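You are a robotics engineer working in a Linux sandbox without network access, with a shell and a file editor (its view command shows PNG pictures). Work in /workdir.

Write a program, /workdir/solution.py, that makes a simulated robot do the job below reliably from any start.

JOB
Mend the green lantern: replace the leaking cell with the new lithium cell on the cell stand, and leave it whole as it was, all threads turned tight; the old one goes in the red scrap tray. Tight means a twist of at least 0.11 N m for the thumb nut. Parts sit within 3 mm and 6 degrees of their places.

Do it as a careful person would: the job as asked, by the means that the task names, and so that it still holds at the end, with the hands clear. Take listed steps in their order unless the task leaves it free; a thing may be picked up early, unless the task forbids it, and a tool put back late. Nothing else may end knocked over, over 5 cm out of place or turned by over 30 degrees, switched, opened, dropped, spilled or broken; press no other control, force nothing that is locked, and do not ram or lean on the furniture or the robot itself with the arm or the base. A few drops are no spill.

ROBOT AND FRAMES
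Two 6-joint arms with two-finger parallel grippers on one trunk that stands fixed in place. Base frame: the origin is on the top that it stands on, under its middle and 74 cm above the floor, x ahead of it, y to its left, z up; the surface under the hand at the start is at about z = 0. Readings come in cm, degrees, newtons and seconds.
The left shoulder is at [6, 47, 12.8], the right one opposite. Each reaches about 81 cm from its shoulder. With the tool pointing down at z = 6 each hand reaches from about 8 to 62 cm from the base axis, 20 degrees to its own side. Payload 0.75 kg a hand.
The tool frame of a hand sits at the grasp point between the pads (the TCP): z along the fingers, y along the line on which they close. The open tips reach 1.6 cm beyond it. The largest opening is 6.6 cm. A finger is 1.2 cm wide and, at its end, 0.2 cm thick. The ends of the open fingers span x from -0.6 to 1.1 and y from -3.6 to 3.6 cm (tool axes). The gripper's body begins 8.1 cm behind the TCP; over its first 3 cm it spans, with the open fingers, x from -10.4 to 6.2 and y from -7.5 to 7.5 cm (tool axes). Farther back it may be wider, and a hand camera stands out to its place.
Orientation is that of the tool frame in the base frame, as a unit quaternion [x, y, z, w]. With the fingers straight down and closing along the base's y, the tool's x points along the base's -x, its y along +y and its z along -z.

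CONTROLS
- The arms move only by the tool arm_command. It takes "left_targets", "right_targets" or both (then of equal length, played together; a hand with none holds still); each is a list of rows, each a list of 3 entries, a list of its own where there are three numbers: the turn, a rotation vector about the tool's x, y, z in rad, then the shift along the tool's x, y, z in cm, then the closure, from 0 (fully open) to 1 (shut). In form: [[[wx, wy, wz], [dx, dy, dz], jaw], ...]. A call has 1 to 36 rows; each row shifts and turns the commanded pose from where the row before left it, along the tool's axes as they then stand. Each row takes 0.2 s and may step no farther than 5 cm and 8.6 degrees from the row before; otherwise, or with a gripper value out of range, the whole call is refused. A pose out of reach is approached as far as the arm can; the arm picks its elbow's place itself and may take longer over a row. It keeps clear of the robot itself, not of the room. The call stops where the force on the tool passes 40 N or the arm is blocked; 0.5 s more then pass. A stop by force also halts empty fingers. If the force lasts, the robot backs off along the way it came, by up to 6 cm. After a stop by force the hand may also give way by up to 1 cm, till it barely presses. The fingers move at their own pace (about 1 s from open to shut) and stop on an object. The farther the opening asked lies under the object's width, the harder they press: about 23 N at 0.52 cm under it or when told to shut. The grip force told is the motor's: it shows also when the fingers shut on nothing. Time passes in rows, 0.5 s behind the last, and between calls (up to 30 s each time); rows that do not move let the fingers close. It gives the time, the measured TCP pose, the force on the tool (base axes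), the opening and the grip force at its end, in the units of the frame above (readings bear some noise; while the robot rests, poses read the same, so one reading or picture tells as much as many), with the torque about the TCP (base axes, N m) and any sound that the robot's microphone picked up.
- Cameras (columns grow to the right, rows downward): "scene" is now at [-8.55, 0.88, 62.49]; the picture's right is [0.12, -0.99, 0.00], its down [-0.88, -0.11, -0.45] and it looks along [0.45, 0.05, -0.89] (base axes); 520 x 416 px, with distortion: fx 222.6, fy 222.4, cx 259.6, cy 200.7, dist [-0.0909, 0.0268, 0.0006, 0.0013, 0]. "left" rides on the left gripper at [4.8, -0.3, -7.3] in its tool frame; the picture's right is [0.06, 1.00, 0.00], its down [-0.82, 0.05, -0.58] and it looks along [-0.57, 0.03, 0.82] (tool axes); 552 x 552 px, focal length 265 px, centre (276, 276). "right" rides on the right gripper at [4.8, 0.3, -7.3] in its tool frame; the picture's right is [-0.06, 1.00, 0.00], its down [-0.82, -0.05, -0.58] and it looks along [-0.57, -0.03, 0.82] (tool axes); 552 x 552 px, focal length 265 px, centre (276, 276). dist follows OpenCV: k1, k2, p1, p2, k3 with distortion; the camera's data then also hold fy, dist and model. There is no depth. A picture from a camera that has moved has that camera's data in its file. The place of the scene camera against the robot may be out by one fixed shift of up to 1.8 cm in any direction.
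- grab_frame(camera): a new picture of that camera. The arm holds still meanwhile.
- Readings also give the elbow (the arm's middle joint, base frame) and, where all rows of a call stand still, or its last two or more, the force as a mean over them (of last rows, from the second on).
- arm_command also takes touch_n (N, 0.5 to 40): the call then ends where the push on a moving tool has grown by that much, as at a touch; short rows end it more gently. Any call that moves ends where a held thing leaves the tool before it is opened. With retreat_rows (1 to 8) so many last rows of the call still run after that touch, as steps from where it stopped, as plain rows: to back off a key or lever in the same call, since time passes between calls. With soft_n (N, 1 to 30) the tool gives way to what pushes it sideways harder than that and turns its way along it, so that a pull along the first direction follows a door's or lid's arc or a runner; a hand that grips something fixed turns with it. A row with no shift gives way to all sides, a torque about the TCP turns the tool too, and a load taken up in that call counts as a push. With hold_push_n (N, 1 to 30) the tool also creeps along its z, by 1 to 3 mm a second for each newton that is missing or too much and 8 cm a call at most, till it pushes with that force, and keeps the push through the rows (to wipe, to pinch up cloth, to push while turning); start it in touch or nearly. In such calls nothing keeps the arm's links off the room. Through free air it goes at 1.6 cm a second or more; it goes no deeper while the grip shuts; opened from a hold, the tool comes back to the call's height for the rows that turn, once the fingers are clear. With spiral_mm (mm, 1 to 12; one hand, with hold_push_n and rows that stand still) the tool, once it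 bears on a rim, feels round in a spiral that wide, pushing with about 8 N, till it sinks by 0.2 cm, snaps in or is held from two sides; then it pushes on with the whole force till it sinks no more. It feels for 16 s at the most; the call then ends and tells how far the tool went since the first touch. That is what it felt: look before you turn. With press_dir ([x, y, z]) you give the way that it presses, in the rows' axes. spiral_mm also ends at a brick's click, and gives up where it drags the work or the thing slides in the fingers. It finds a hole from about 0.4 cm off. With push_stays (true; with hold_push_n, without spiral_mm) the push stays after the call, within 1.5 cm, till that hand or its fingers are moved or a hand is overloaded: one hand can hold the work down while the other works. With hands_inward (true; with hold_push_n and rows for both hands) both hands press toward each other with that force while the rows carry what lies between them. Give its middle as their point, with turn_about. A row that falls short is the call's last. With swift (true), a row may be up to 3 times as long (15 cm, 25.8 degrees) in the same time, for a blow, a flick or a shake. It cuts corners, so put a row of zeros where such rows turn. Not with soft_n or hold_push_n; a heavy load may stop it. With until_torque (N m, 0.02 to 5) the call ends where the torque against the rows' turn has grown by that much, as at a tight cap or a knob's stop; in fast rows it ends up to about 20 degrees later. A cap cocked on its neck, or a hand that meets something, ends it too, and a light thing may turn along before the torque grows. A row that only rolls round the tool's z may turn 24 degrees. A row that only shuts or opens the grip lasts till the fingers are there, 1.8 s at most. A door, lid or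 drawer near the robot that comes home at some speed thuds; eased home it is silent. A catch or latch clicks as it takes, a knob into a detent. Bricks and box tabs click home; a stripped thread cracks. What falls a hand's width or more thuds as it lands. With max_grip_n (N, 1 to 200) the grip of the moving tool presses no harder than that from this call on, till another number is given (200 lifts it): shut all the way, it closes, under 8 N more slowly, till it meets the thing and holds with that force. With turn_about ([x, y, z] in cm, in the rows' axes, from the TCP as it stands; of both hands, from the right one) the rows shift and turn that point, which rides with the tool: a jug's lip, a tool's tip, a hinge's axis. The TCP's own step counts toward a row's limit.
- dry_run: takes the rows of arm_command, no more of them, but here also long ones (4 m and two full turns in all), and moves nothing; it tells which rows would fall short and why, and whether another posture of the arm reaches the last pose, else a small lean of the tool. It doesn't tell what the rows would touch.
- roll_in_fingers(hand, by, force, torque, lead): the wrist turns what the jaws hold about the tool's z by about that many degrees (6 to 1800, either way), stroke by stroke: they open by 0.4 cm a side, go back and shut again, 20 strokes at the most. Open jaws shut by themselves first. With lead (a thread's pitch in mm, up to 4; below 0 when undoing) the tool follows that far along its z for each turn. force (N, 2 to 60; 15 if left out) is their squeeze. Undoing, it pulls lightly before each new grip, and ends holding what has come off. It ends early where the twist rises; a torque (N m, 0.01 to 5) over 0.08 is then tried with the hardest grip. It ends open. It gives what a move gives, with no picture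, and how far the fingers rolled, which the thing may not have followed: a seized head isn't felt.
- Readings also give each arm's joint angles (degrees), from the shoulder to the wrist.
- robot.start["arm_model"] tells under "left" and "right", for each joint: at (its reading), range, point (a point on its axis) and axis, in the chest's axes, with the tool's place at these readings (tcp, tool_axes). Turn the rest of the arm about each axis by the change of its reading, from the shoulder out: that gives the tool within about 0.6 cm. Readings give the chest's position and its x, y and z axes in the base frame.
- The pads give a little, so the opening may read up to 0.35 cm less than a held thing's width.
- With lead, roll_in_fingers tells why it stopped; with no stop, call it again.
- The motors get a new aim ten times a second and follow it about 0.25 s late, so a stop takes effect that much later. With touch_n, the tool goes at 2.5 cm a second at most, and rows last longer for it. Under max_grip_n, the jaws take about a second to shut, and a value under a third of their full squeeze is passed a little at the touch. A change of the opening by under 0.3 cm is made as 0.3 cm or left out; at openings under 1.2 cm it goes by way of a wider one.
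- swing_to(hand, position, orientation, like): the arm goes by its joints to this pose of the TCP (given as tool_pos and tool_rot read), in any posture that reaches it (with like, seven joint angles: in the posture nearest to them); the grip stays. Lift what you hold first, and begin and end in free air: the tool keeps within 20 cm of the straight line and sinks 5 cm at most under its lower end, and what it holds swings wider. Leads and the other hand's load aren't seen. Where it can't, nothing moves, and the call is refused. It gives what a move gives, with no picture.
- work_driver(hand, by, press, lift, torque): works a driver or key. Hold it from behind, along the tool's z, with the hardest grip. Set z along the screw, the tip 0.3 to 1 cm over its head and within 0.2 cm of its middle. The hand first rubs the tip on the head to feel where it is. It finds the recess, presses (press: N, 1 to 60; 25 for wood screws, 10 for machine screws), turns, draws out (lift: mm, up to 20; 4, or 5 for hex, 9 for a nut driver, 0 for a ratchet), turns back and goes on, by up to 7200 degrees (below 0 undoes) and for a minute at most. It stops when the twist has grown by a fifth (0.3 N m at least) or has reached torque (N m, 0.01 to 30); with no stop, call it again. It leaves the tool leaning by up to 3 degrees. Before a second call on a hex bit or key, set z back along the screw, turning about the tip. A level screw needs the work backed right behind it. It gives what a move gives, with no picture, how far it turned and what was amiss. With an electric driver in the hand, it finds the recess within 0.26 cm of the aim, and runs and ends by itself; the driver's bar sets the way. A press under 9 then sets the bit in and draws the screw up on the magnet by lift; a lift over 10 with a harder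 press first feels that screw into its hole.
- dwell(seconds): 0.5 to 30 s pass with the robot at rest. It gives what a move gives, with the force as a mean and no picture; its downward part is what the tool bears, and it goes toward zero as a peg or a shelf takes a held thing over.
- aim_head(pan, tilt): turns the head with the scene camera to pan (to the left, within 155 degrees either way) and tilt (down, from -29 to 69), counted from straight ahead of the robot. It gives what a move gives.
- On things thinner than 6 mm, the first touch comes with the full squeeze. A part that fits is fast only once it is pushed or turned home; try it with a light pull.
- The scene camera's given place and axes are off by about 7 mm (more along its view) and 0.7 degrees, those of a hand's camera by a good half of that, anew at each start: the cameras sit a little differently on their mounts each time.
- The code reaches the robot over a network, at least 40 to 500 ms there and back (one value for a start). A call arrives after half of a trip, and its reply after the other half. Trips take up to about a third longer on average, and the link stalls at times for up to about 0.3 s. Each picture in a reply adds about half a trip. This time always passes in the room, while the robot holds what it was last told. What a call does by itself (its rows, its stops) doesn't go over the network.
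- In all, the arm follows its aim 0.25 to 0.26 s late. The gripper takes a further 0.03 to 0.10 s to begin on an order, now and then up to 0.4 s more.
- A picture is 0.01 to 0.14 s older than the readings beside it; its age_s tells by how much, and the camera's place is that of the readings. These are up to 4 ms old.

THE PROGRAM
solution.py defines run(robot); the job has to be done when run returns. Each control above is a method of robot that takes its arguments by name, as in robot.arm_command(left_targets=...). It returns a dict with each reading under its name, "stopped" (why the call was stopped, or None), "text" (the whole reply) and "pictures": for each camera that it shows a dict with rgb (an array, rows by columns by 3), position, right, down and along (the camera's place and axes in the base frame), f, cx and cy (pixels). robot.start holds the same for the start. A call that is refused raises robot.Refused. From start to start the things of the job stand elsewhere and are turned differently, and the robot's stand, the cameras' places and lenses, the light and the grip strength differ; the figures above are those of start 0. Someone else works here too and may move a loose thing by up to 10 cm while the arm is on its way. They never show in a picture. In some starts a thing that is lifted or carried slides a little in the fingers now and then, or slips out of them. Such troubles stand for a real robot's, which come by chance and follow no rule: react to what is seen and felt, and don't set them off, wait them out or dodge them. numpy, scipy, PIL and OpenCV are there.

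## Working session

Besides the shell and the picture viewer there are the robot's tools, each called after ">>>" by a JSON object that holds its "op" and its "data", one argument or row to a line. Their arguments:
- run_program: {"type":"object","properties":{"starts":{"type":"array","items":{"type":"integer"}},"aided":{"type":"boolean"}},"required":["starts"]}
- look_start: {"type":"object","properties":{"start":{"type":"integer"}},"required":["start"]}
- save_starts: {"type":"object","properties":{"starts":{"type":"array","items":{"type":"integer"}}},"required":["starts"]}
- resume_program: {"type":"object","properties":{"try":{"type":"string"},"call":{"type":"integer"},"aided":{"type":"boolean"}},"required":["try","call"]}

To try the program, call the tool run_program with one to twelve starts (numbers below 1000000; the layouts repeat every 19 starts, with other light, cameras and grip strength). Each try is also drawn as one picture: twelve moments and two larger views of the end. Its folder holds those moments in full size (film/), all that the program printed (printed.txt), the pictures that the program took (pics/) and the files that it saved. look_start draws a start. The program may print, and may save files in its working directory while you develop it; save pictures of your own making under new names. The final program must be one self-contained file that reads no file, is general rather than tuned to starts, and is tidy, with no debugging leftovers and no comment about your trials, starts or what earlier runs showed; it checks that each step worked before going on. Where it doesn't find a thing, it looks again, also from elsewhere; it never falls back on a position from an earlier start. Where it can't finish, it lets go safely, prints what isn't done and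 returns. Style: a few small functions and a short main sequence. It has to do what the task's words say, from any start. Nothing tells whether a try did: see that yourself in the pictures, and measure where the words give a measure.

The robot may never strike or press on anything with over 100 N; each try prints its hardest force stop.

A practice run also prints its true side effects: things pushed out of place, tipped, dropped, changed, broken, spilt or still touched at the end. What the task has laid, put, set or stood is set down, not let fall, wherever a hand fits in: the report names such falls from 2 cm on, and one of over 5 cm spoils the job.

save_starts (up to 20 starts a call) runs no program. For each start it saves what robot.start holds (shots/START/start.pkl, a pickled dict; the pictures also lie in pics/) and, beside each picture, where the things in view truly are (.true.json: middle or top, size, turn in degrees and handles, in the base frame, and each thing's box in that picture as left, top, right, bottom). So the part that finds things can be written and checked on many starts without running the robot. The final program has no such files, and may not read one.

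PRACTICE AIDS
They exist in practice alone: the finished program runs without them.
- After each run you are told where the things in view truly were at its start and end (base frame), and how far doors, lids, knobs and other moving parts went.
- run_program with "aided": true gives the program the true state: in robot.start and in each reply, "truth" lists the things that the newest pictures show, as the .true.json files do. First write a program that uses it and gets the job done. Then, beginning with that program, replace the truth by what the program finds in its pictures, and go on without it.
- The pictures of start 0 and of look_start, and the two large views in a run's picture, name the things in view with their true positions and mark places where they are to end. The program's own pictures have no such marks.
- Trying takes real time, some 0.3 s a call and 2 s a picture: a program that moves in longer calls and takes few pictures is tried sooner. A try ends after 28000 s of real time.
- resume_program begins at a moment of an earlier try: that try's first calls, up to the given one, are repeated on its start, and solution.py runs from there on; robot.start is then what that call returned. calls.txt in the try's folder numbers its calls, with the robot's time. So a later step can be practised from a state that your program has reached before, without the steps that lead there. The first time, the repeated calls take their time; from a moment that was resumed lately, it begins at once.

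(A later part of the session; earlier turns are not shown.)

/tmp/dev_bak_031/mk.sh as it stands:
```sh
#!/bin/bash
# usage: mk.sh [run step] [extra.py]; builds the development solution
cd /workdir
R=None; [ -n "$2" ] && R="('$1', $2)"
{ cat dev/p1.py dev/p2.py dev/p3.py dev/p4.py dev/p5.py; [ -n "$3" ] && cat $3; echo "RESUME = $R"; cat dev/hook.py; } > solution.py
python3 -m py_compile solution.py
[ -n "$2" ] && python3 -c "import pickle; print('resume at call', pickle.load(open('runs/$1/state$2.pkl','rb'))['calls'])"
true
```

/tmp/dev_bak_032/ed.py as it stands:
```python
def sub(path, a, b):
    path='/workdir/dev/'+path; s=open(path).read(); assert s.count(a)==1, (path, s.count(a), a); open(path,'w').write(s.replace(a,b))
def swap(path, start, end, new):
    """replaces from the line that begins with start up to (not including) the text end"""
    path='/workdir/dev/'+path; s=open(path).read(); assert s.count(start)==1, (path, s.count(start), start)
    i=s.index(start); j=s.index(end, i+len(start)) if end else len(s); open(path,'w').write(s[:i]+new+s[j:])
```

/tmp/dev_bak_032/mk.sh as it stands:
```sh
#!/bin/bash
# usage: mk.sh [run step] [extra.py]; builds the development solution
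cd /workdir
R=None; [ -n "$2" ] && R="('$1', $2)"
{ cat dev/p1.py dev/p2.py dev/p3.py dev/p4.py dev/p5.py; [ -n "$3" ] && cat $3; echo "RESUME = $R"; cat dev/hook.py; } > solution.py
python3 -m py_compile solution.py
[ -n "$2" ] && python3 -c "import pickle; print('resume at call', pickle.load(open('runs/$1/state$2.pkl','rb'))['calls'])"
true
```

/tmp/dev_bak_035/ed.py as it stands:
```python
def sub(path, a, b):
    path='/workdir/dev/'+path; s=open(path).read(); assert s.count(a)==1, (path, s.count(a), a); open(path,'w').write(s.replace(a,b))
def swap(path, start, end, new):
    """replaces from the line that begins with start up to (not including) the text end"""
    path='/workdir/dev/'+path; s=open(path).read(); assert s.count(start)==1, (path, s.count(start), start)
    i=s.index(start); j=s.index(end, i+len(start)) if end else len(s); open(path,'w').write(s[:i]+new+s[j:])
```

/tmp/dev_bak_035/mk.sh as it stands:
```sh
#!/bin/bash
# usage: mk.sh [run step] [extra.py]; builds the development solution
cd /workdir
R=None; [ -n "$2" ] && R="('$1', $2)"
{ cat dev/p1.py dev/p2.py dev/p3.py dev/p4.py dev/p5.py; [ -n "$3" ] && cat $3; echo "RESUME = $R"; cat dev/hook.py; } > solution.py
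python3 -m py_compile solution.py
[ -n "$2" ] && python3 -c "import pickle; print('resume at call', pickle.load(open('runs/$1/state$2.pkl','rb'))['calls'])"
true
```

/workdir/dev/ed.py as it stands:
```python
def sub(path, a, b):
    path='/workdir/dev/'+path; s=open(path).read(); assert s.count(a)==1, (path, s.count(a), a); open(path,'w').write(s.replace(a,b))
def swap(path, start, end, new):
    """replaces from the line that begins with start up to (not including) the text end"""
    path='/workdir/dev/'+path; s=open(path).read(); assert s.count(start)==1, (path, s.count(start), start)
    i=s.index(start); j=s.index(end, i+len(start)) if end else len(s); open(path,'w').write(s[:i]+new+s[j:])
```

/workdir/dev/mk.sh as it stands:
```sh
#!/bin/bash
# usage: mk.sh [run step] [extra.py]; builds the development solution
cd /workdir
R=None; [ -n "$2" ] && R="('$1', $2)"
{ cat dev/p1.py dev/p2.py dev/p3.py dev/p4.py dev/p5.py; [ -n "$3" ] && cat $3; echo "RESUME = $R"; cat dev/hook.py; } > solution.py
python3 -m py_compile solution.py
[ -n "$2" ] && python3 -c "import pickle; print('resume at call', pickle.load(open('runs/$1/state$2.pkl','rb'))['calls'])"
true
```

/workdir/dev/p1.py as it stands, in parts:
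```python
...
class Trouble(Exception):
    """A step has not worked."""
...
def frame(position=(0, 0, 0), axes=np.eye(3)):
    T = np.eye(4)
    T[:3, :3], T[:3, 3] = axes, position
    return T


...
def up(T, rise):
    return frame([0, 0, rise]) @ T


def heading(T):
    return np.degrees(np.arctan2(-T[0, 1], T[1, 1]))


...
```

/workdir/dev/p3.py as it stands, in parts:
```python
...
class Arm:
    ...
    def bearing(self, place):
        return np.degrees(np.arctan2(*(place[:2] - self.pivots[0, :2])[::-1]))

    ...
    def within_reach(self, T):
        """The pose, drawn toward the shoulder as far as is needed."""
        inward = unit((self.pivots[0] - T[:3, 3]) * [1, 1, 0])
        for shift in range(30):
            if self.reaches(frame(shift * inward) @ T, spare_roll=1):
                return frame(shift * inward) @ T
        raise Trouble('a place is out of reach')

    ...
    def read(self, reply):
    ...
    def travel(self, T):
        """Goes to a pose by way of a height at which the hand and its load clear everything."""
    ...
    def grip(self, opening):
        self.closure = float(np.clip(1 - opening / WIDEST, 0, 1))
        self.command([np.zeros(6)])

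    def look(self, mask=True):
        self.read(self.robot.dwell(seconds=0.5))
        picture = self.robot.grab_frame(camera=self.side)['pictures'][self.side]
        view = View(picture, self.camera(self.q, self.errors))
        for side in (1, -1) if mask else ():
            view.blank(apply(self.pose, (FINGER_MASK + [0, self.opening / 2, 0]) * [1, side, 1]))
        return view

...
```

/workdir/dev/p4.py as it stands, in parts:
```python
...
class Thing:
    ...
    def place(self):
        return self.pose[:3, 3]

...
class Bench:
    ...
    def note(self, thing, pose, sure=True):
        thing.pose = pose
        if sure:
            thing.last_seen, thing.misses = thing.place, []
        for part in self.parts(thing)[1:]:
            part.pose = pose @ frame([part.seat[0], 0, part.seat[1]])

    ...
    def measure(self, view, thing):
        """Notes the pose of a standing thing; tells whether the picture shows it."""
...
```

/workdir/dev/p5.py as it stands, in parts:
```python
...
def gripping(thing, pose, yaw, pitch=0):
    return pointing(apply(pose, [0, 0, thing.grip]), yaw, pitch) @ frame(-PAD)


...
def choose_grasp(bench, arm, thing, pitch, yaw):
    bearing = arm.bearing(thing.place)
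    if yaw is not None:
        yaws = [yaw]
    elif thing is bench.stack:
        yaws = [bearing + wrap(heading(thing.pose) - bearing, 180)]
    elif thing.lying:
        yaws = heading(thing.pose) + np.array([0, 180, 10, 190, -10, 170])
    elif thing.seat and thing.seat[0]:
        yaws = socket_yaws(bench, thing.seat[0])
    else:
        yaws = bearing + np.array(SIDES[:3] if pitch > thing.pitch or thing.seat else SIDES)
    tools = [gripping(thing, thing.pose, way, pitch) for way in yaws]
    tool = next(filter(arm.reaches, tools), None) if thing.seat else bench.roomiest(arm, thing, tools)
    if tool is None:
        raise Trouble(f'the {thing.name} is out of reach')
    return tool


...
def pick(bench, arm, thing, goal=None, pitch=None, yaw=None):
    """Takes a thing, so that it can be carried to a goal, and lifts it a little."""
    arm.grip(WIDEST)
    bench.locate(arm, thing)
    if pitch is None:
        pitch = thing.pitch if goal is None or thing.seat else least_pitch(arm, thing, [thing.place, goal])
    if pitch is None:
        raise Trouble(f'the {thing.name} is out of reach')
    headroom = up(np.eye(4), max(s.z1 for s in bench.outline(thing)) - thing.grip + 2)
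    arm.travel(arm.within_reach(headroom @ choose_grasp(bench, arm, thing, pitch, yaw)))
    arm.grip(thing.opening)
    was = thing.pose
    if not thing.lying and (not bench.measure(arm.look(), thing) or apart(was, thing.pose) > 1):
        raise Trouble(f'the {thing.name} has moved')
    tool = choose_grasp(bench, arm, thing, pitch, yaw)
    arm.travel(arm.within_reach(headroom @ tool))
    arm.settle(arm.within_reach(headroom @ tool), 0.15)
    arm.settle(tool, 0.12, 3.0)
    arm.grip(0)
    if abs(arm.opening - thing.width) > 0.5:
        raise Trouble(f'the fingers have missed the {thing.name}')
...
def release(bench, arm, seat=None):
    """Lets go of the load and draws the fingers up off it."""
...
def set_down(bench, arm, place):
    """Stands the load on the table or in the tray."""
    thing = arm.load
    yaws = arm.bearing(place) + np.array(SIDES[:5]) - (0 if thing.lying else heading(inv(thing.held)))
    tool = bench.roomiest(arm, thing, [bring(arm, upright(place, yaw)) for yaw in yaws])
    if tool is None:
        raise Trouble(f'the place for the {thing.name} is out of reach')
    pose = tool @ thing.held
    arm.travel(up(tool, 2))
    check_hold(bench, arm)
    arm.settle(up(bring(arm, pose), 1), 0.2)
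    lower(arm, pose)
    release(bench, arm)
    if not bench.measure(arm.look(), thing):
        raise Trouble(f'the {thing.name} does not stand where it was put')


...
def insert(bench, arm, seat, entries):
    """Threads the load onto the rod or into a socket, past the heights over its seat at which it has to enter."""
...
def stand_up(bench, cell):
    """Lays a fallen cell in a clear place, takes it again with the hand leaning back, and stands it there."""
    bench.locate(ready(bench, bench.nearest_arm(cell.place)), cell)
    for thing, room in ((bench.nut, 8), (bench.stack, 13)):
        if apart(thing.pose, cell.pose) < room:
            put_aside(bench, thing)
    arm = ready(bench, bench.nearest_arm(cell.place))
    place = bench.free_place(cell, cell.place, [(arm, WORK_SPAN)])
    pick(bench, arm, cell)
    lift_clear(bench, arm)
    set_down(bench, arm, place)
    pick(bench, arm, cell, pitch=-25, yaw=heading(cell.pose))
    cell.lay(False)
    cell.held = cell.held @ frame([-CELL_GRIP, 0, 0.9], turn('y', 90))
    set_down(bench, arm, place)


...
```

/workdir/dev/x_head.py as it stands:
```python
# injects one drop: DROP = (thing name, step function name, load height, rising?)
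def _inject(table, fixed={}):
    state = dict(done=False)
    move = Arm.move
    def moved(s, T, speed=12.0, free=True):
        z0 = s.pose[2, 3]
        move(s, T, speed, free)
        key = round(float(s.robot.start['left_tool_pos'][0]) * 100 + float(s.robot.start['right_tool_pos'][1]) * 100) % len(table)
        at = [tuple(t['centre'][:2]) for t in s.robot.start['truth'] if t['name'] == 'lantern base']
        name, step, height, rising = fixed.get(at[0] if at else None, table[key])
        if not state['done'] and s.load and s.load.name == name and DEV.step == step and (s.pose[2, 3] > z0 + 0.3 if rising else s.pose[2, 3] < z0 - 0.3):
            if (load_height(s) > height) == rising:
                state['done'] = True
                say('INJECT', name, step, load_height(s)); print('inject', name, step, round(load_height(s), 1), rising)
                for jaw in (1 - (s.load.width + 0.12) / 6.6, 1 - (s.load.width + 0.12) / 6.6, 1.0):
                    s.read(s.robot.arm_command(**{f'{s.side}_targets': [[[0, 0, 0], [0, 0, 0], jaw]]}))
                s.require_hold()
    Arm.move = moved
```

View /workdir/runs/039_start100/film.png

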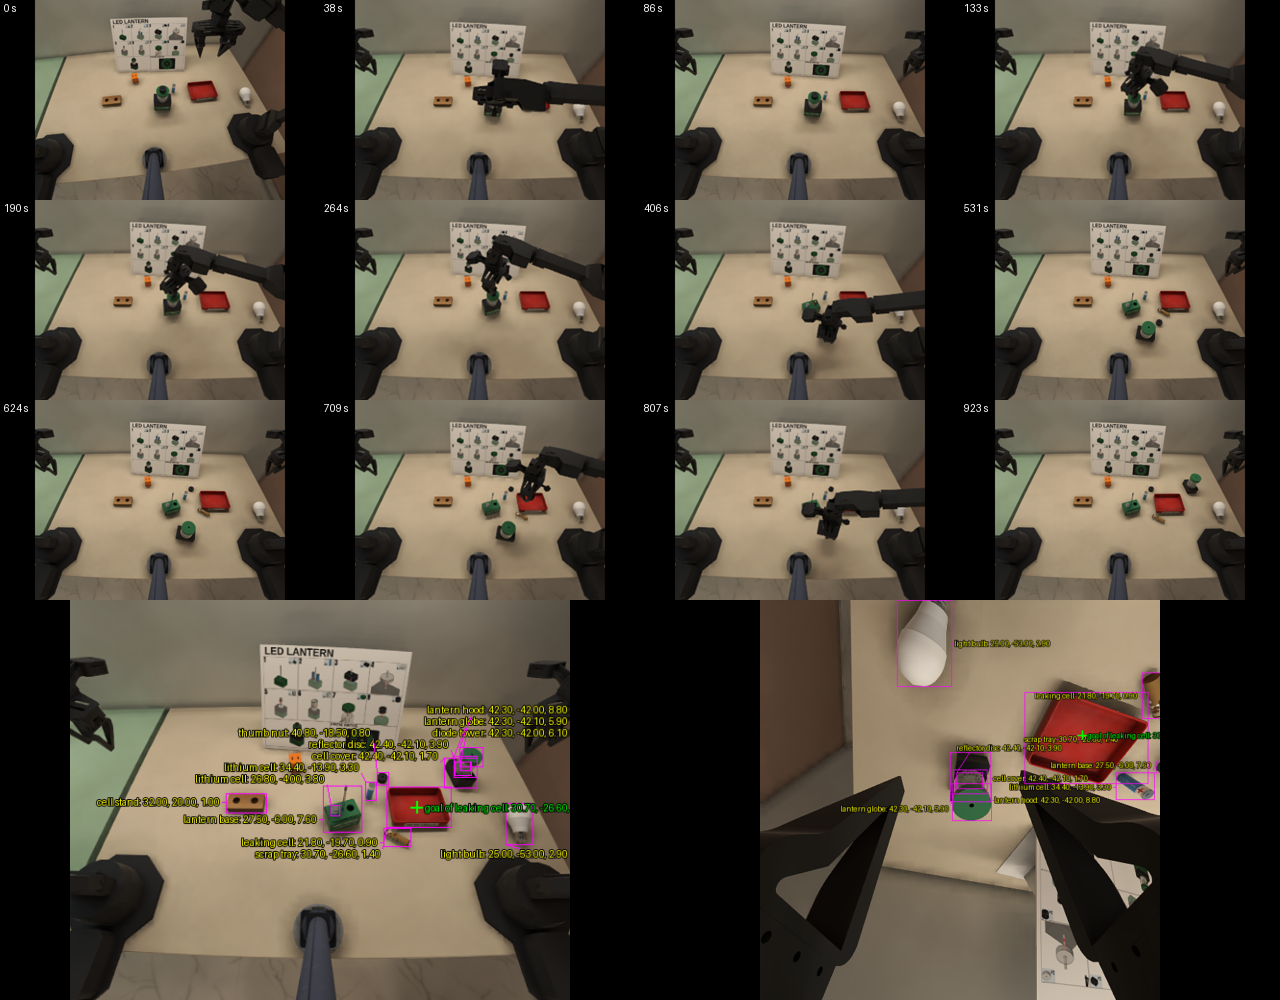

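```bash
cd /workdir && L() { awk -v a=$2 -v b=$3 '$1>=a && $1<=b' runs/$1/log.txt | grep -v "spot" | cut -c1-150 | sed 's/  */ /g'; }; L 039_start99 412 428 | grep -v "fit #"; echo ...; L 039_start99 447 453| grep -v "fit #"; echo; L 039_start106 496 512; echo; L 039_start99 850 928 | grep "hold\|pinpoint\|measure" | head -24
```

```text
 412 r move [ 32.01 -46.97 25. ] err [-0.11 -0.08 -0.04] [-0.1 0.3 0.1] F [-0.6, -0.5, -1.3] w 4.74
 414 free place thumb nut [40.5 21. 0. ]
 415 l grip 6.6 -> 6.59 0.1 [31.91 46.97 25. ]
 416 l move [23.11 21.69 19.5 ] err [ 0.1 -0.02 0.14] [-0.2 -0.2 -0. ] F [0.6, -0.6, -0.2] w 6.59
 418 measure thumb nut True [23.2 22.05 0. ] -55.57 None proud -0.04 true [23.7, 21.3] z0.0 yaw -167.0 tilt 0
 419 l move [23.41 21.93 19.5 ] err [-0.08 0.02 -0.14] [-0.1 0.1 0.3] F [1.2, -1.6, 0.7] w 6.59
 420 l move [23.41 21.93 4.5 ] err [ 0.07 -0.07 0.14] [ 0.1 -0.2 -0.2] F [0.1, -0.2, 0.0] w 6.59
 421 l grip 4.5 -> 4.51 0.1 [23.47 21.84 4.66]
 423 measure thumb nut True [23.19 22.09 0. ] -55.57 None proud 0.07 true [23.7, 21.3] z0.0 yaw -167.0 tilt 0
 424 l move [23.41 21.96 4.5 ] err [ 0.03 0.01 -0.02] [ 0.1 -0. 0.3] F [-0.2, 0.2, 0.4] w 4.51
 425 l move [23.41 21.96 4.5 ] err [ 0.09 0.04 -0. ] [-0.1 -0.1 0.3] F [0.1, 0.0, 0.4] w 4.51
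 426 l move [23.41 21.96 2.25] err [-0.01 -0.46 0.95] [ 0.8 -1. 0.3] F [-3.8, 3.4, 19.2] w 4.51
 427 l move [23.41 21.96 2.25] err [ 0.08 -0.54 0.92] [ 1.1 -1.3 0.3] F [-6.4, 5.7, 29.1] w 4.51
 427 TROUBLE something is in the way of the left hand
 428 l grip 6.01 -> 6.05 0.9 [23.81 21.34 3.19]
...
 447 l grip 4.5 -> 4.51 0.0 [23.4 22.11 4.34]
 449 measure thumb nut True [23.2 22.08 0. ] -55.57 None proud 0.06 true [23.7, 21.3] z0.0 yaw -167.0 tilt 0
 450 l move [23.42 21.96 4.5 ] err [ 0.03 -0.12 0.11] [ 0.2 -0.2 0. ] F [0.3, 0.1, 0.1] w 4.51
 451 l move [23.42 21.96 4.5 ] err [-0.01 0.01 -0.05] [-0.1 0. -0.1] F [0.8, 1.4, 0.2] w 4.51
 452 l move [23.42 21.96 2.25] err [ 0.06 -0.75 0.95] [ 1.2 -1.2 0. ] F [-3.2, -2.4, 15.2] w 4.54
 453 l move [23.42 21.96 2.25] err [ 0.13 -0.67 0.93] [ 1.2 -1.6 -0. ] F [-2.5, -1.9, 21.5] w 4.54
 453 TROUBLE something is in the way of the left hand

 496 r PUSH [ 31.73 -27.12 7.19] err [-0.06 0.03 0.08] [-0.2 -0.1 0.2] F [1.4, 0.0, 0.2] w 1.65
 497 r PUSH [ 31.73 -27.12 6.79] err [-0.09 0.01 0.07] [-0.2 0.1 0.2] F [0.4, -0.2, 1.2] w 1.65
 498 r PUSH [ 31.73 -27.12 6.38] err [0.05 0.21 0.45] [-0.3 -0.5 0.1] F [0.1, 0.7, 9.3] w 1.65
 499 r PUSH [ 31.77 -26.91 6.84] err [ 0.02 -0.01 0.01] [-0. -0. -0.] F [1.2, 0.9, 3.3] w 1.65
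 500 r grip 3.3 -> 3.25 0.0 [ 31.77 -26.88 6.86]
 501 r move [ 31.77 -26.91 10.24] err [-0.06 -0.08 -0.16] [-0.1 0.1 -0. ] F [0.2, -0.3, -1.7] w 3.25
 503 fit #79 n2 q 0.5 [ 31.78 -26.84 0.12] d [0.06 0.11 0.12] yaw 37.79 lean 0.02
 503 fit #79 n2 wide q 0.66 [ 31.7 -26.91 0.33] d [-0.02 0.04 0.33] yaw 37.79 lean 0.04
 503 fit #79 n2 wide q 0.79 [ 31.44 -27.15 0.91] d [-0.28 -0.19 0.91] yaw 37.78 lean 0.31
 503 fit #79 n2 wide q 0.47 [ 27.67 -21.17 0.14] d [-0.58 0.33 0.14] yaw 37.79 lean 0.04
 503 measure leaking cell False [ 31.72 -26.95 0. ] 37.79 None proud 0.63 true [31.6, -27.7] z0.4 yaw 63.0 tilt 0
 503 TROUBLE the leaking cell does not stand where it was put
 504 l grip 4.75 -> 4.76 0.0 [31.95 47.08 24.97]
 505 l move [31.95 47.08 24.97] err [ 0.01 -0.02 -0.01] [ 0.3 -0.2 -0. ] F [1.4, 0.4, 0.4] w 4.76
 506 r grip 4.75 -> 4.76 0.0 [ 31.73 -26.95 10.16]
 507 r move [ 31.73 -26.95 19.5 ] err [ 0. -0.06 -0.16] [-0. 0. -0.1] F [-1.7, 0.1, -2.2] w 4.76
 507 === step 5 scrap_old_cell clock 1002.5
 507 === step 6 fit_new_cell clock 1002.5
 508 r move [ 32. -47. 25.] err [-0.13 -0.06 -0.13] [-0.5 0. 0.1] F [-0.9, -0.3, -0.1] w 4.76
 509 l move [29.02 7.05 19.5 ] err [ 0.15 0.15 -0.11] [-0.3 0.3 0.1] F [-0.7, 0.2, -0.9] w 4.76
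 511 fit #80 n5 q 0.78 [29. 7.11 -0.15] d [-0.03 0.06 -0.15] yaw 41.26 lean 0.13
 511 measure lantern True [28.98 7.13 0. ] 41.26 None proud -0.15 true [29.1, 8.1] z0.0 yaw -137.0 tilt 0
 512 l move [27.39 5.73 19. ] err [ 0.21 -0.12 0.01] [-0.2 0.2 -0. ] F [0.7, -1.2, 0.7] w 4.76

 855 hold thumb nut [0.3 0.01 0.97] axis [-0.08 -0.24] true [31.7, 8.0] z16.1 yaw -125.0 tilt 0 est [31.52 8.97 16.97] z 16.17 w 2.69
 862 hold thumb nut [0.3 0.01 0.97] axis [-0.08 -0.24] true [31.5, 7.9] z15.9 yaw -125.0 tilt 0 est [31.3 8.88 16.74] z 15.94 w 2.69
 872 hold thumb nut [0.3 0.01 0.97] axis [-0.08 -0.24] true [31.6, 8.0] z16.0 yaw -125.0 tilt 0 est [31.47 8.98 16.9 ] z 16.1 w 2.69
 878 hold thumb nut [0.3 0.01 0.97] axis [-0.08 -0.24] true [31.5, 7.8] z16.1 yaw -125.0 tilt 0 est [31.34 8.71 16.96] z 16.16 w 2.69
 884 hold thumb nut [0.3 0.01 0.97] axis [-0.08 -0.24] true [31.7, 7.6] z16.0 yaw -125.0 tilt 0 est [31.54 8.52 16.84] z 16.04 w 2.69
 892 hold thumb nut [0.3 0.01 0.97] axis [-0.08 -0.24] true [31.4, 8.2] z16.1 yaw -125.0 tilt 0 est [31.22 9.11 16.89] z 16.09 w 2.69
 902 hold thumb nut [0.3 0.01 0.97] axis [-0.08 -0.24] true [31.9, 7.8] z16.0 yaw -125.0 tilt 0 est [31.73 8.74 16.83] z 16.03 w 2.69
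 911 hold thumb nut [0.3 0.01 0.97] axis [-0.08 -0.24] true [31.2, 7.8] z15.7 yaw -125.0 tilt 0 est [31.07 8.77 16.6 ] z 15.8 w 2.69
 920 hold thumb nut [0.3 0.01 0.97] axis [-0.08 -0.24] true [31.6, 8.1] z15.8 yaw -125.0 tilt 0 est [31.39 9.1 16.68] z 15.88 w 2.69
```

```bash
cd /workdir && L() { awk -v a=$2 -v b=$3 '$1>=a && $1<=b' runs/$1/log.txt | grep -v "spot" | cut -c1-150 | sed 's/  */ /g'; }; L 039_start99 394 411 | grep "measure"; L 039_start99 423 423; L 039_start99 780 800 | grep "measure\|hold\|grip 0"; n=$(L 039_start99 418 418 | grep -o "#[0-9]*" | head -1 | tr -d '#'); m=$(L 039_start99 785 800 | grep -o "#[0-9]*" | tail -1 | tr -d '#'); python3 dev/view.py 039_start99 /tmp/a.png $n $((n+1)) $m --size 450 --cols 3
```

```text
 399 measure new cell False [29.37 17.84 0. ] 108.63 None proud -0.05 true [24.1, 18.9] z-0.3 yaw 81.0 tilt 90
 407 measure new cell True [21.11 20.07 0. ] 171.82 None proud 0.1 true [24.1, 18.9] z-0.3 yaw 81.0 tilt 90
 410 measure new cell True [21.28 20.06 0. ] 171.9 None proud -0.02 true [24.1, 18.9] z-0.3 yaw 81.0 tilt 90
 423 fit #69 n2 q 0.87 [23.19 22.09 0.07] d [-0. 0.04 0.07] yaw -55.57 lean 0.05
 423 measure thumb nut True [23.19 22.09 0. ] -55.57 None proud 0.07 true [23.7, 21.3] z0.0 yaw -167.0 tilt 0
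 788 measure thumb nut True [40.49 20.76 0. ] -37.07 None proud 0.02 true [41.1, 19.7] z0.0 yaw -107.0 tilt 0
 792 measure thumb nut True [40.57 20.77 0. ] -37.07 None proud 0.06 true [41.1, 19.7] z0.0 yaw -107.0 tilt 0
 796 l grip 0 -> 2.69 29.4 [40.76 20.52 2.36]
 799 hold thumb nut [0.3 0.01 0.97] axis [-0.08 -0.24] true [40.9, 19.7] z1.7 yaw -106.0 tilt 0 est [40.34 20.78 2.53] z 1.73 w 2.69
```

View /tmp/a.png

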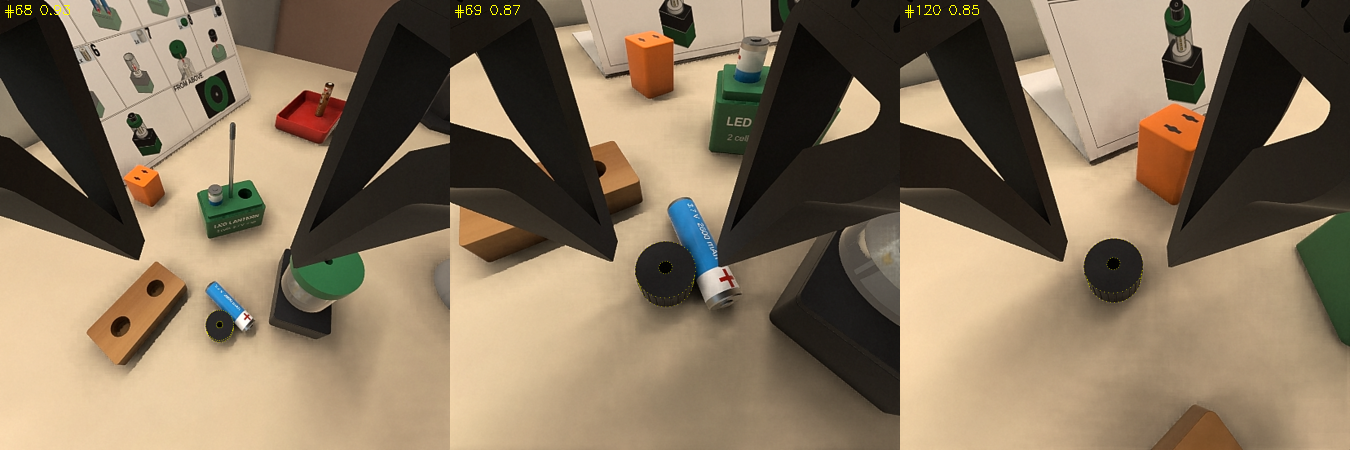

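```bash
cd /workdir && L() { awk -v a=$2 -v b=$3 '$1>=a && $1<=b' runs/$1/log.txt | grep -v "spot" | cut -c1-150 | sed 's/  */ /g'; }; L 039_start99 770 850 | grep "pinpoint\|measure\|hold\|PUSH" | head -40; grep "grip 0 ->" runs/039_start99/log.txt | awk '{printf "%s:%s ", $1,$6}'; L 039_start99 929 1010 | grep "pinpoint\|measure\|hold"
```

```text
 772 measure lantern True [31.41 8.89 0. ] 53.79 None proud 0.05 true [31.6, 8.0] z0.0 yaw -128.0 tilt 0
 772 measure cover True [31.36 8.92 4.2 ] 53.72 [0. 4.2] proud 0.05 true [31.5, 7.9] z4.2 yaw -128.0 tilt 0
 775 measure lantern True [31.39 8.89 0. ] 53.8 None proud 0.04 true [31.6, 8.0] z0.0 yaw -128.0 tilt 0
 784 pinpoint [31.42 8.82 0. ] 53.78 true [31.6, 8.0] z0.0 yaw -128.0 tilt 0
 788 measure thumb nut True [40.49 20.76 0. ] -37.07 None proud 0.02 true [41.1, 19.7] z0.0 yaw -107.0 tilt 0
 792 measure thumb nut True [40.57 20.77 0. ] -37.07 None proud 0.06 true [41.1, 19.7] z0.0 yaw -107.0 tilt 0
 799 hold thumb nut [0.3 0.01 0.97] axis [-0.08 -0.24] true [40.9, 19.7] z1.7 yaw -106.0 tilt 0 est [40.34 20.78 2.53] z 1.73 w 2.69
 804 hold thumb nut [0.3 0.01 0.97] axis [-0.08 -0.24] true [32.3, 6.6] z16.2 yaw -125.0 tilt 0 est [32.2 7.6 17.03] z 16.23 w 2.69
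 809 l PUSH [31.59 8.56 18.32] err [0.11 0.01 0.17] [-0.2 -0.2 0.2] F [-1.5, 1.8, -2.0] w 2.69
 811 hold thumb nut [0.3 0.01 0.97] axis [-0.08 -0.24] true [31.7, 7.8] z16.1 yaw -125.0 tilt 0 est [31.56 8.8 16.98] z 16.18 w 2.69
 813 l PUSH [31.59 8.56 17.62] err [ 0.06 -0.06 0.2 ] [ 0. -0.3 -0.1] F [1.4, -2.4, 1.2] w 2.69
 814 l PUSH [31.59 8.56 17.12] err [ 0.11 -0.1 0.46] [-0.1 -0.8 -0.1] F [-1.6, 1.3, 0.7] w 2.69
 815 l PUSH [31.59 8.56 16.62] err [ 0.12 -0.12 0.96] [ 0. -1.2 -0.1] F [1.6, -2.7, 10.5] w 2.69
 816 l PUSH [31.59 8.56 18.32] err [0.09 0.11 0.17] [-0.3 -0.3 0. ] F [-1.0, 0.7, -0.7] w 2.69
 818 hold thumb nut [0.3 0.01 0.97] axis [-0.08 -0.24] true [31.7, 7.9] z16.1 yaw -125.0 tilt 0 est [31.53 8.91 16.98] z 16.18 w 2.69
 821 l PUSH [31.59 8.56 17.77] err [0.07 0.05 0.05] [-0.1 -0. -0.2] F [0.1, 0.5, 0.1] w 2.69
 822 l PUSH [31.59 8.56 17.39] err [ 0.11 -0.06 0.18] [ 0.1 0. -0.1] F [-0.1, 0.6, 0.1] w 2.69
 823 l PUSH [31.59 8.56 17.01] err [ 0.15 -0.06 0.56] [ 0. -0.7 -0.2] F [-0.2, -0.8, 2.6] w 2.69
 824 l PUSH [31.59 8.56 18.32] err [0.15 0.02 0.07] [-0.1 -0.1 -0. ] F [1.4, -1.8, 1.3] w 2.69
 826 hold thumb nut [0.3 0.01 0.97] axis [-0.08 -0.24] true [31.8, 7.9] z16.0 yaw -125.0 tilt 0 est [31.58 8.84 16.89] z 16.09 w 2.69
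 829 l PUSH [31.68 8.43 17.8 ] err [ 0.04 -0.05 0.26] [-0. -0.3 0.1] F [-2.7, 3.6, -1.6] w 2.69
 830 l PUSH [31.68 8.43 17.41] err [ 0.1 -0.05 0.17] [-0.1 -0.2 0.1] F [-1.4, -0.4, -0.2] w 2.69
 831 l PUSH [31.68 8.43 17.01] err [ 0.12 -0.06 0.56] [ 0.1 -0.6 -0.1] F [1.9, -1.4, 5.7] w 2.69
 832 l PUSH [31.68 8.43 18.32] err [ 0.03 -0.01 0. ] [-0. -0. -0.2] F [1.1, -1.1, 0.1] w 2.69
 834 hold thumb nut [0.3 0.01 0.97] axis [-0.08 -0.24] true [31.7, 7.7] z16.0 yaw -125.0 tilt 0 est [31.54 8.67 16.8 ] z 16.0 w 2.69
 837 l PUSH [31.5 8.69 17.76] err [ 0.03 0.02 -0.01] [-0.1 -0.1 -0.2] F [1.4, -2.7, 0.2] w 2.69
 838 l PUSH [31.5 8.69 17.38] err [ 0.13 -0.01 0.18] [ 0. -0.1 -0.1] F [1.1, -0.6, 0.5] w 2.69
 839 l PUSH [31.5 8.69 17. ] err [0.23 0.03 0.58] [-0.1 -0.7 -0.2] F [0.1, -1.8, 3.4] w 2.69
 840 l PUSH [31.5 8.69 18.32] err [0.14 0.06 0.18] [-0.1 0.1 0. ] F [-1.0, 1.4, -1.5] w 2.69
 842 hold thumb nut [0.3 0.01 0.97] axis [-0.08 -0.24] true [31.6, 8.0] z16.1 yaw -125.0 tilt 0 est [31.48 9.01 16.99] z 16.19 w 2.69
55:2.88 65:2.78 76:2.82 87:2.88 97:2.85 107:2.78 118:2.88 128:2.85 150:2.78 188:5.5 256:1.63 328:1.66 381:1.66 478:2.69 513:5.5 568:1.66 598:1.66 647:1.66 710:5.5 796:2.69 979:2.69 1016:2.88 1026:2.69 1036:2.78 1047:2.78 1057:2.85 1069:2.85 1080:2.75 1090:2.72 1141:5.66  930 hold thumb nut [0.3 0.01 0.97] axis [-0.08 -0.24] true [31.4, 7.7] z15.8 yaw -125.0 tilt 0 est [31.22 8.61 16.67] z 15.87 w 2.69
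 940 hold thumb nut [0.3 0.01 0.97] axis [-0.08 -0.24] true [18.1, 3.8] z1.9 yaw -143.0 tilt 1 est [18.15 4.58 2.73] z 1.93 w 2.69
 949 measure thumb nut True [18.24 4.22 0. ] -74.33 None proud 0.0 true [18.2, 3.5] z0.0 yaw -143.0 tilt 0
 956 measure lantern True [31.41 8.82 0. ] 53.5 None proud 0.05 true [31.6, 7.9] z0.0 yaw -128.0 tilt 0
 967 pinpoint [31.46 8.77 0. ] 53.28 true [31.6, 7.9] z0.0 yaw -128.0 tilt 0
 971 measure thumb nut True [18.2 4.26 0. ] -74.33 None proud -0.01 true [18.2, 3.5] z0.0 yaw -143.0 tilt 0
 975 measure thumb nut True [18.25 4.22 0. ] -74.33 None proud 0.0 true [18.2, 3.5] z0.0 yaw -143.0 tilt 0
 982 hold thumb nut [0.25 0.01 0.89] axis [0.12 0.19] true [18.1, 3.6] z1.8 yaw -143.0 tilt 0 est [18.22 4.33 2.62] z 1.82 w 2.69
 988 hold thumb nut [0.25 0.01 0.89] axis [0.12 0.19] true [32.4, 6.6] z16.5 yaw -125.0 tilt 0 est [32.24 7.53 17.37] z 16.57 w 2.69
 995 hold thumb nut [0.25 0.01 0.89] axis [0.12 0.19] true [31.6, 7.7] z16.0 yaw -125.0 tilt 0 est [31.48 8.68 16.89] z 16.09 w 2.69
1007 measure lantern True [31.49 8.72 0. ] 53.54 None proud 0.04 true [31.6, 7.8] z0.0 yaw -128.0 tilt 0
1007 measure thumb nut True [31.46 8.79 14.6 ] 53.54 [ 0. 14.6] proud 0.09 true [31.6, 7.8] z14.6 yaw -125.0 tilt 0
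1010 measure lantern True [31.5 8.7 0. ] 53.6 None proud 0.04 true [31.6, 7.8] z0.0 yaw -128.0 tilt 0
1010 measure thumb nut True [31.46 8.76 14.6 ] 53.6 [ 0. 14.6] proud 0.07 true [31.6, 7.8] z14.6 yaw -125.0 tilt 0
```

```bash
cd /workdir && L() { awk -v a=$2 -v b=$3 '$1>=a && $1<=b' runs/$1/log.txt | grep -v "spot\|fit #" | cut -c1-190 | sed 's/  */ /g'; }; L 039_start100 352 385
```

```text
 352 r grip 3.3 -> 3.33 0.7 [ 24.85 -19.35 4.41]
 353 r move [ 24.56 -19.46 3.82] err [0.29 0.16 0.57] [ 0. -1. -0.3] F [-1.7, -2.7, 14.7] w 3.33
 354 r move [ 24.56 -19.46 3.82] err [0.29 0.2 0.56] [ 0. -1.2 -0.2] F [0.1, -0.9, 14.8] w 3.31
 355 r move [ 24.56 -19.46 3.82] err [0.25 0.2 0.55] [ 0.1 -1.2 -0.3] F [1.6, -0.3, 17.6] w 3.33
 356 r move [ 24.56 -19.46 3.82] err [0.22 0.2 0.54] [-0.2 -1.1 -0.4] F [-0.1, -2.7, 24.4] w 3.33
 357 r move [ 24.56 -19.46 3.82] err [0.21 0.2 0.56] [-0.1 -1.1 -0.4] F [0.6, -1.3, 20.5] w 3.31
 357 TROUBLE something is in the way of the right hand
 358 l grip 8.09 -> 6.59 0.1 [31.99 47.01 25.03]
 359 l move [31.99 47.01 25.03] err [0. 0. 0.01] [-0. -0. -0.] F [0.5, 1.0, 0.1] w 6.59
 360 !! arm_command None right hand out of reach, approached as far as the arm can: row 1 (row 1: the arm can't take that pose from this posture; short by 0.0 cm and 3.0 degrees)
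 360 r grip 4.81 -> 4.77 0.1 [ 24.76 -19.18 4.42]
 361 r move [ 24.76 -19.18 19.5 ] err [-0.66 -0.65 -0.92] [-0.3 -1. -0.1] F [0.5, -0.3, 0.1] w 4.79
 361 === step 5 scrap_old_cell clock 705.2
 362 l move [32.02 47. 25. ] err [ 0.04 0.03 -0.13] [ 0.3 0.2 -0.2] F [0.2, 0.1, -0.7] w 6.59
 363 r move [ 24.47 -19.56 19.5 ] err [-0.25 -0.29 -1.55] [ 0.2 1.5 -0.2] F [1.8, 2.0, 1.3] w 4.79
 365 measure leaking cell True [ 24.47 -19.56 0. ] 57.49 None proud 0.0 true [23.2, -21.6] z-0.2 yaw -33.0 tilt 90
 366 l move [32.02 47. 25. ] err [ 0.04 0.05 -0.04] [-0.2 0.1 0.3] F [0.0, 0.7, 0.5] w 6.59
 367 l move [32.02 47. 25. ] err [-0.02 0.02 0.02] [ 0.1 -0. -0.2] F [0.1, 0.1, 0.1] w 6.59
 368 r move [ 24.22 -19.86 19.5 ] err [-0.2 -0.38 -0.34] [0.1 0.3 0. ] F [0.9, 0.4, 0.5] w 4.79
 369 r move [ 32. -47. 25.] err [ 0. 0.09 -0.48] [-0.2 0.7 0. ] F [1.9, 0.0, 1.5] w 4.79
 371 free place leaking cell [14.5 1.5 0. ]
 372 r grip 6.6 -> 6.59 0.0 [ 32. -46.95 24.52]
 373 r move [ 24.47 -19.56 19.5 ] err [-0.01 -0.05 -0.44] [0.3 0.4 0.1] F [2.0, 3.0, 1.4] w 6.59
 375 measure leaking cell True [ 24.46 -19.58 0. ] 57.68 None proud 0.04 true [23.2, -21.6] z-0.2 yaw -33.0 tilt 90
 376 r move [ 24.55 -19.48 3.82] err [-0.17 -0.35 -0.26] [ 0.1 0.7 -0.4] F [-0.4, 0.8, -0.1] w 6.59
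 377 r grip 3.3 -> 3.29 0.1 [ 24.52 -19.79 3.6 ]
 378 r move [ 24.55 -19.48 3.82] err [-0.03 0. 0.08] [ 0.1 -0.1 -0.1] F [-0.2, 1.0, -1.3] w 3.29
 379 r move [ 24.55 -19.48 3.82] err [ 0.09 -0.07 -0.14] [0.2 0.1 0.1] F [2.0, 0.5, -0.7] w 3.29
 380 r move [ 24.55 -19.48 2.07] err [0.24 0.32 1.28] [-0.2 -1.7 -0. ] F [-1.7, -5.2, 22.7] w 3.25
 381 !! arm_command stopped in row 6 (right hand): the force on the tool passed its limit at 42 N (the readings are from after the stop); the commanded pose is now the measured one
 381 TROUBLE the right arm was stopped: stopped in row 6 (right hand): the force on the tool passed its limit at 42 N (the readings are from after the stop); the commanded pose is now the me
 382 l grip 8.09 -> 6.59 0.1 [31.97 47.02 25.05]
 383 l move [31.97 47.02 25.05] err [0. 0. 0.] [-0. 0. 0.] F [0.5, 0.7, -0.2] w 6.59
 384 r grip 4.77 -> 4.81 0.4 [ 24.89 -19.01 3.42]
 385 r move [ 24.89 -19.01 19.5 ] err [-0.12 -0.18 0.43] [-0.1 -0.6 0. ] F [-0.4, -0.8, 0.0] w 4.79
 385 === step 5 scrap_old_cell clock 752.8
```

```bash
cd /workdir && cat > /tmp/e3.py <<'EOF'
import sys; sys.path.insert(0,'/workdir/dev')
from ed import *
sub('p5.py', """    arm.travel(arm.within_reach(headroom @ choose_grasp(bench, arm, thing, pitch, yaw)))
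    arm.grip(thing.opening)
""", """    arm.grip(thing.opening)
    arm.travel(arm.within_reach(headroom @ choose_grasp(bench, arm, thing, pitch, yaw)))
""")
sub('p5.py', """    bearing = arm.bearing(thing.place)
    if yaw is not None:""", """    bearing, shifts = arm.bearing(thing.place), [0]
    if yaw is not None:""")
sub('p5.py', "        yaws = heading(thing.pose) + np.array([0, 180, 10, 190, -10, 170])\n", "        yaws, shifts = heading(thing.pose) + np.array([0, 180, 10, 190, -10, 170]), [0, -2.5, -4.8]\n")
sub('p5.py', "    tools = [gripping(thing, thing.pose, way, pitch) for way in yaws]\n", "    tools = [gripping(thing, thing.pose @ frame([shift, 0, 0]), way, pitch) for shift in shifts for way in yaws]\n")
sub('p5.py', "((bench.nut, 8), (bench.stack, 13))", "((bench.stack, 13), (bench.nut, 8))")
sub('p5.py', """    release(bench, arm)
    if not bench.measure(arm.look(), thing):
        raise Trouble(f'the {thing.name} does not stand""", """    release(bench, arm)
    bench.note(thing, up(thing.pose, place[2]))
    if not bench.measure(arm.look(), thing):
        raise Trouble(f'the {thing.name} does not stand""")
EOF
python3 /tmp/e3.py; grep -n "held = " dev/p5.py
```

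```text
61:        thing.held = frame(seen[:3, 3], (seen if swung else thing.held)[:3, :3]) @ inv(grip)
95:    held = inv(arm.pose) @ (upright(thing.place, heading(tool)) if thing.round else thing.pose)
96:    thing.held = frame([0, -apply(held, [0, 0, thing.grip])[1], 0]) @ held
380:    cell.held = cell.held @ frame([-CELL_GRIP, 0, 0.9], turn('y', 90))
501:        arm.load, arm.load_width, hood.held = hood, arm.opening, thing.held @ frame([0, 0, thing.grip + 0.4])
```

```bash
cd /workdir && python3 - <<'EOF'
s=open('dev/x_head.py').read()
open('dev/x_mix.py','w').write(s+'''_inject([('leaking cell', 'scrap_old_cell', 12, True), ('new cell', 'fit_new_cell', 14, True), 
         ('thumb nut', 'take_off_nut', 8, False), ('thumb nut', 'fit_nut', 8, True), ('thumb nut', 'fit_nut', 16.3, False),
         ('cover', 'fit_cover', 14, True), ('cover', 'fit_cover', 12, False), ('cover', 'take_off_cover', 11, True), ('cover', 'take_off_cover', 5, False), ('cover', 'take_off_cover', 12, False)],
        {(26.3, -6.7): ('leaking cell', 'scrap_old_cell', 7, True), (31.5, 8.9): ('new cell', 'fit_new_cell', 14, True), (38.0, 0.8): ('lantern', 'draw_lantern_near', 1, True)})
''')
EOF
dev/mk.sh "" "" dev/x_mix.py
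```

```text
(no output)
```

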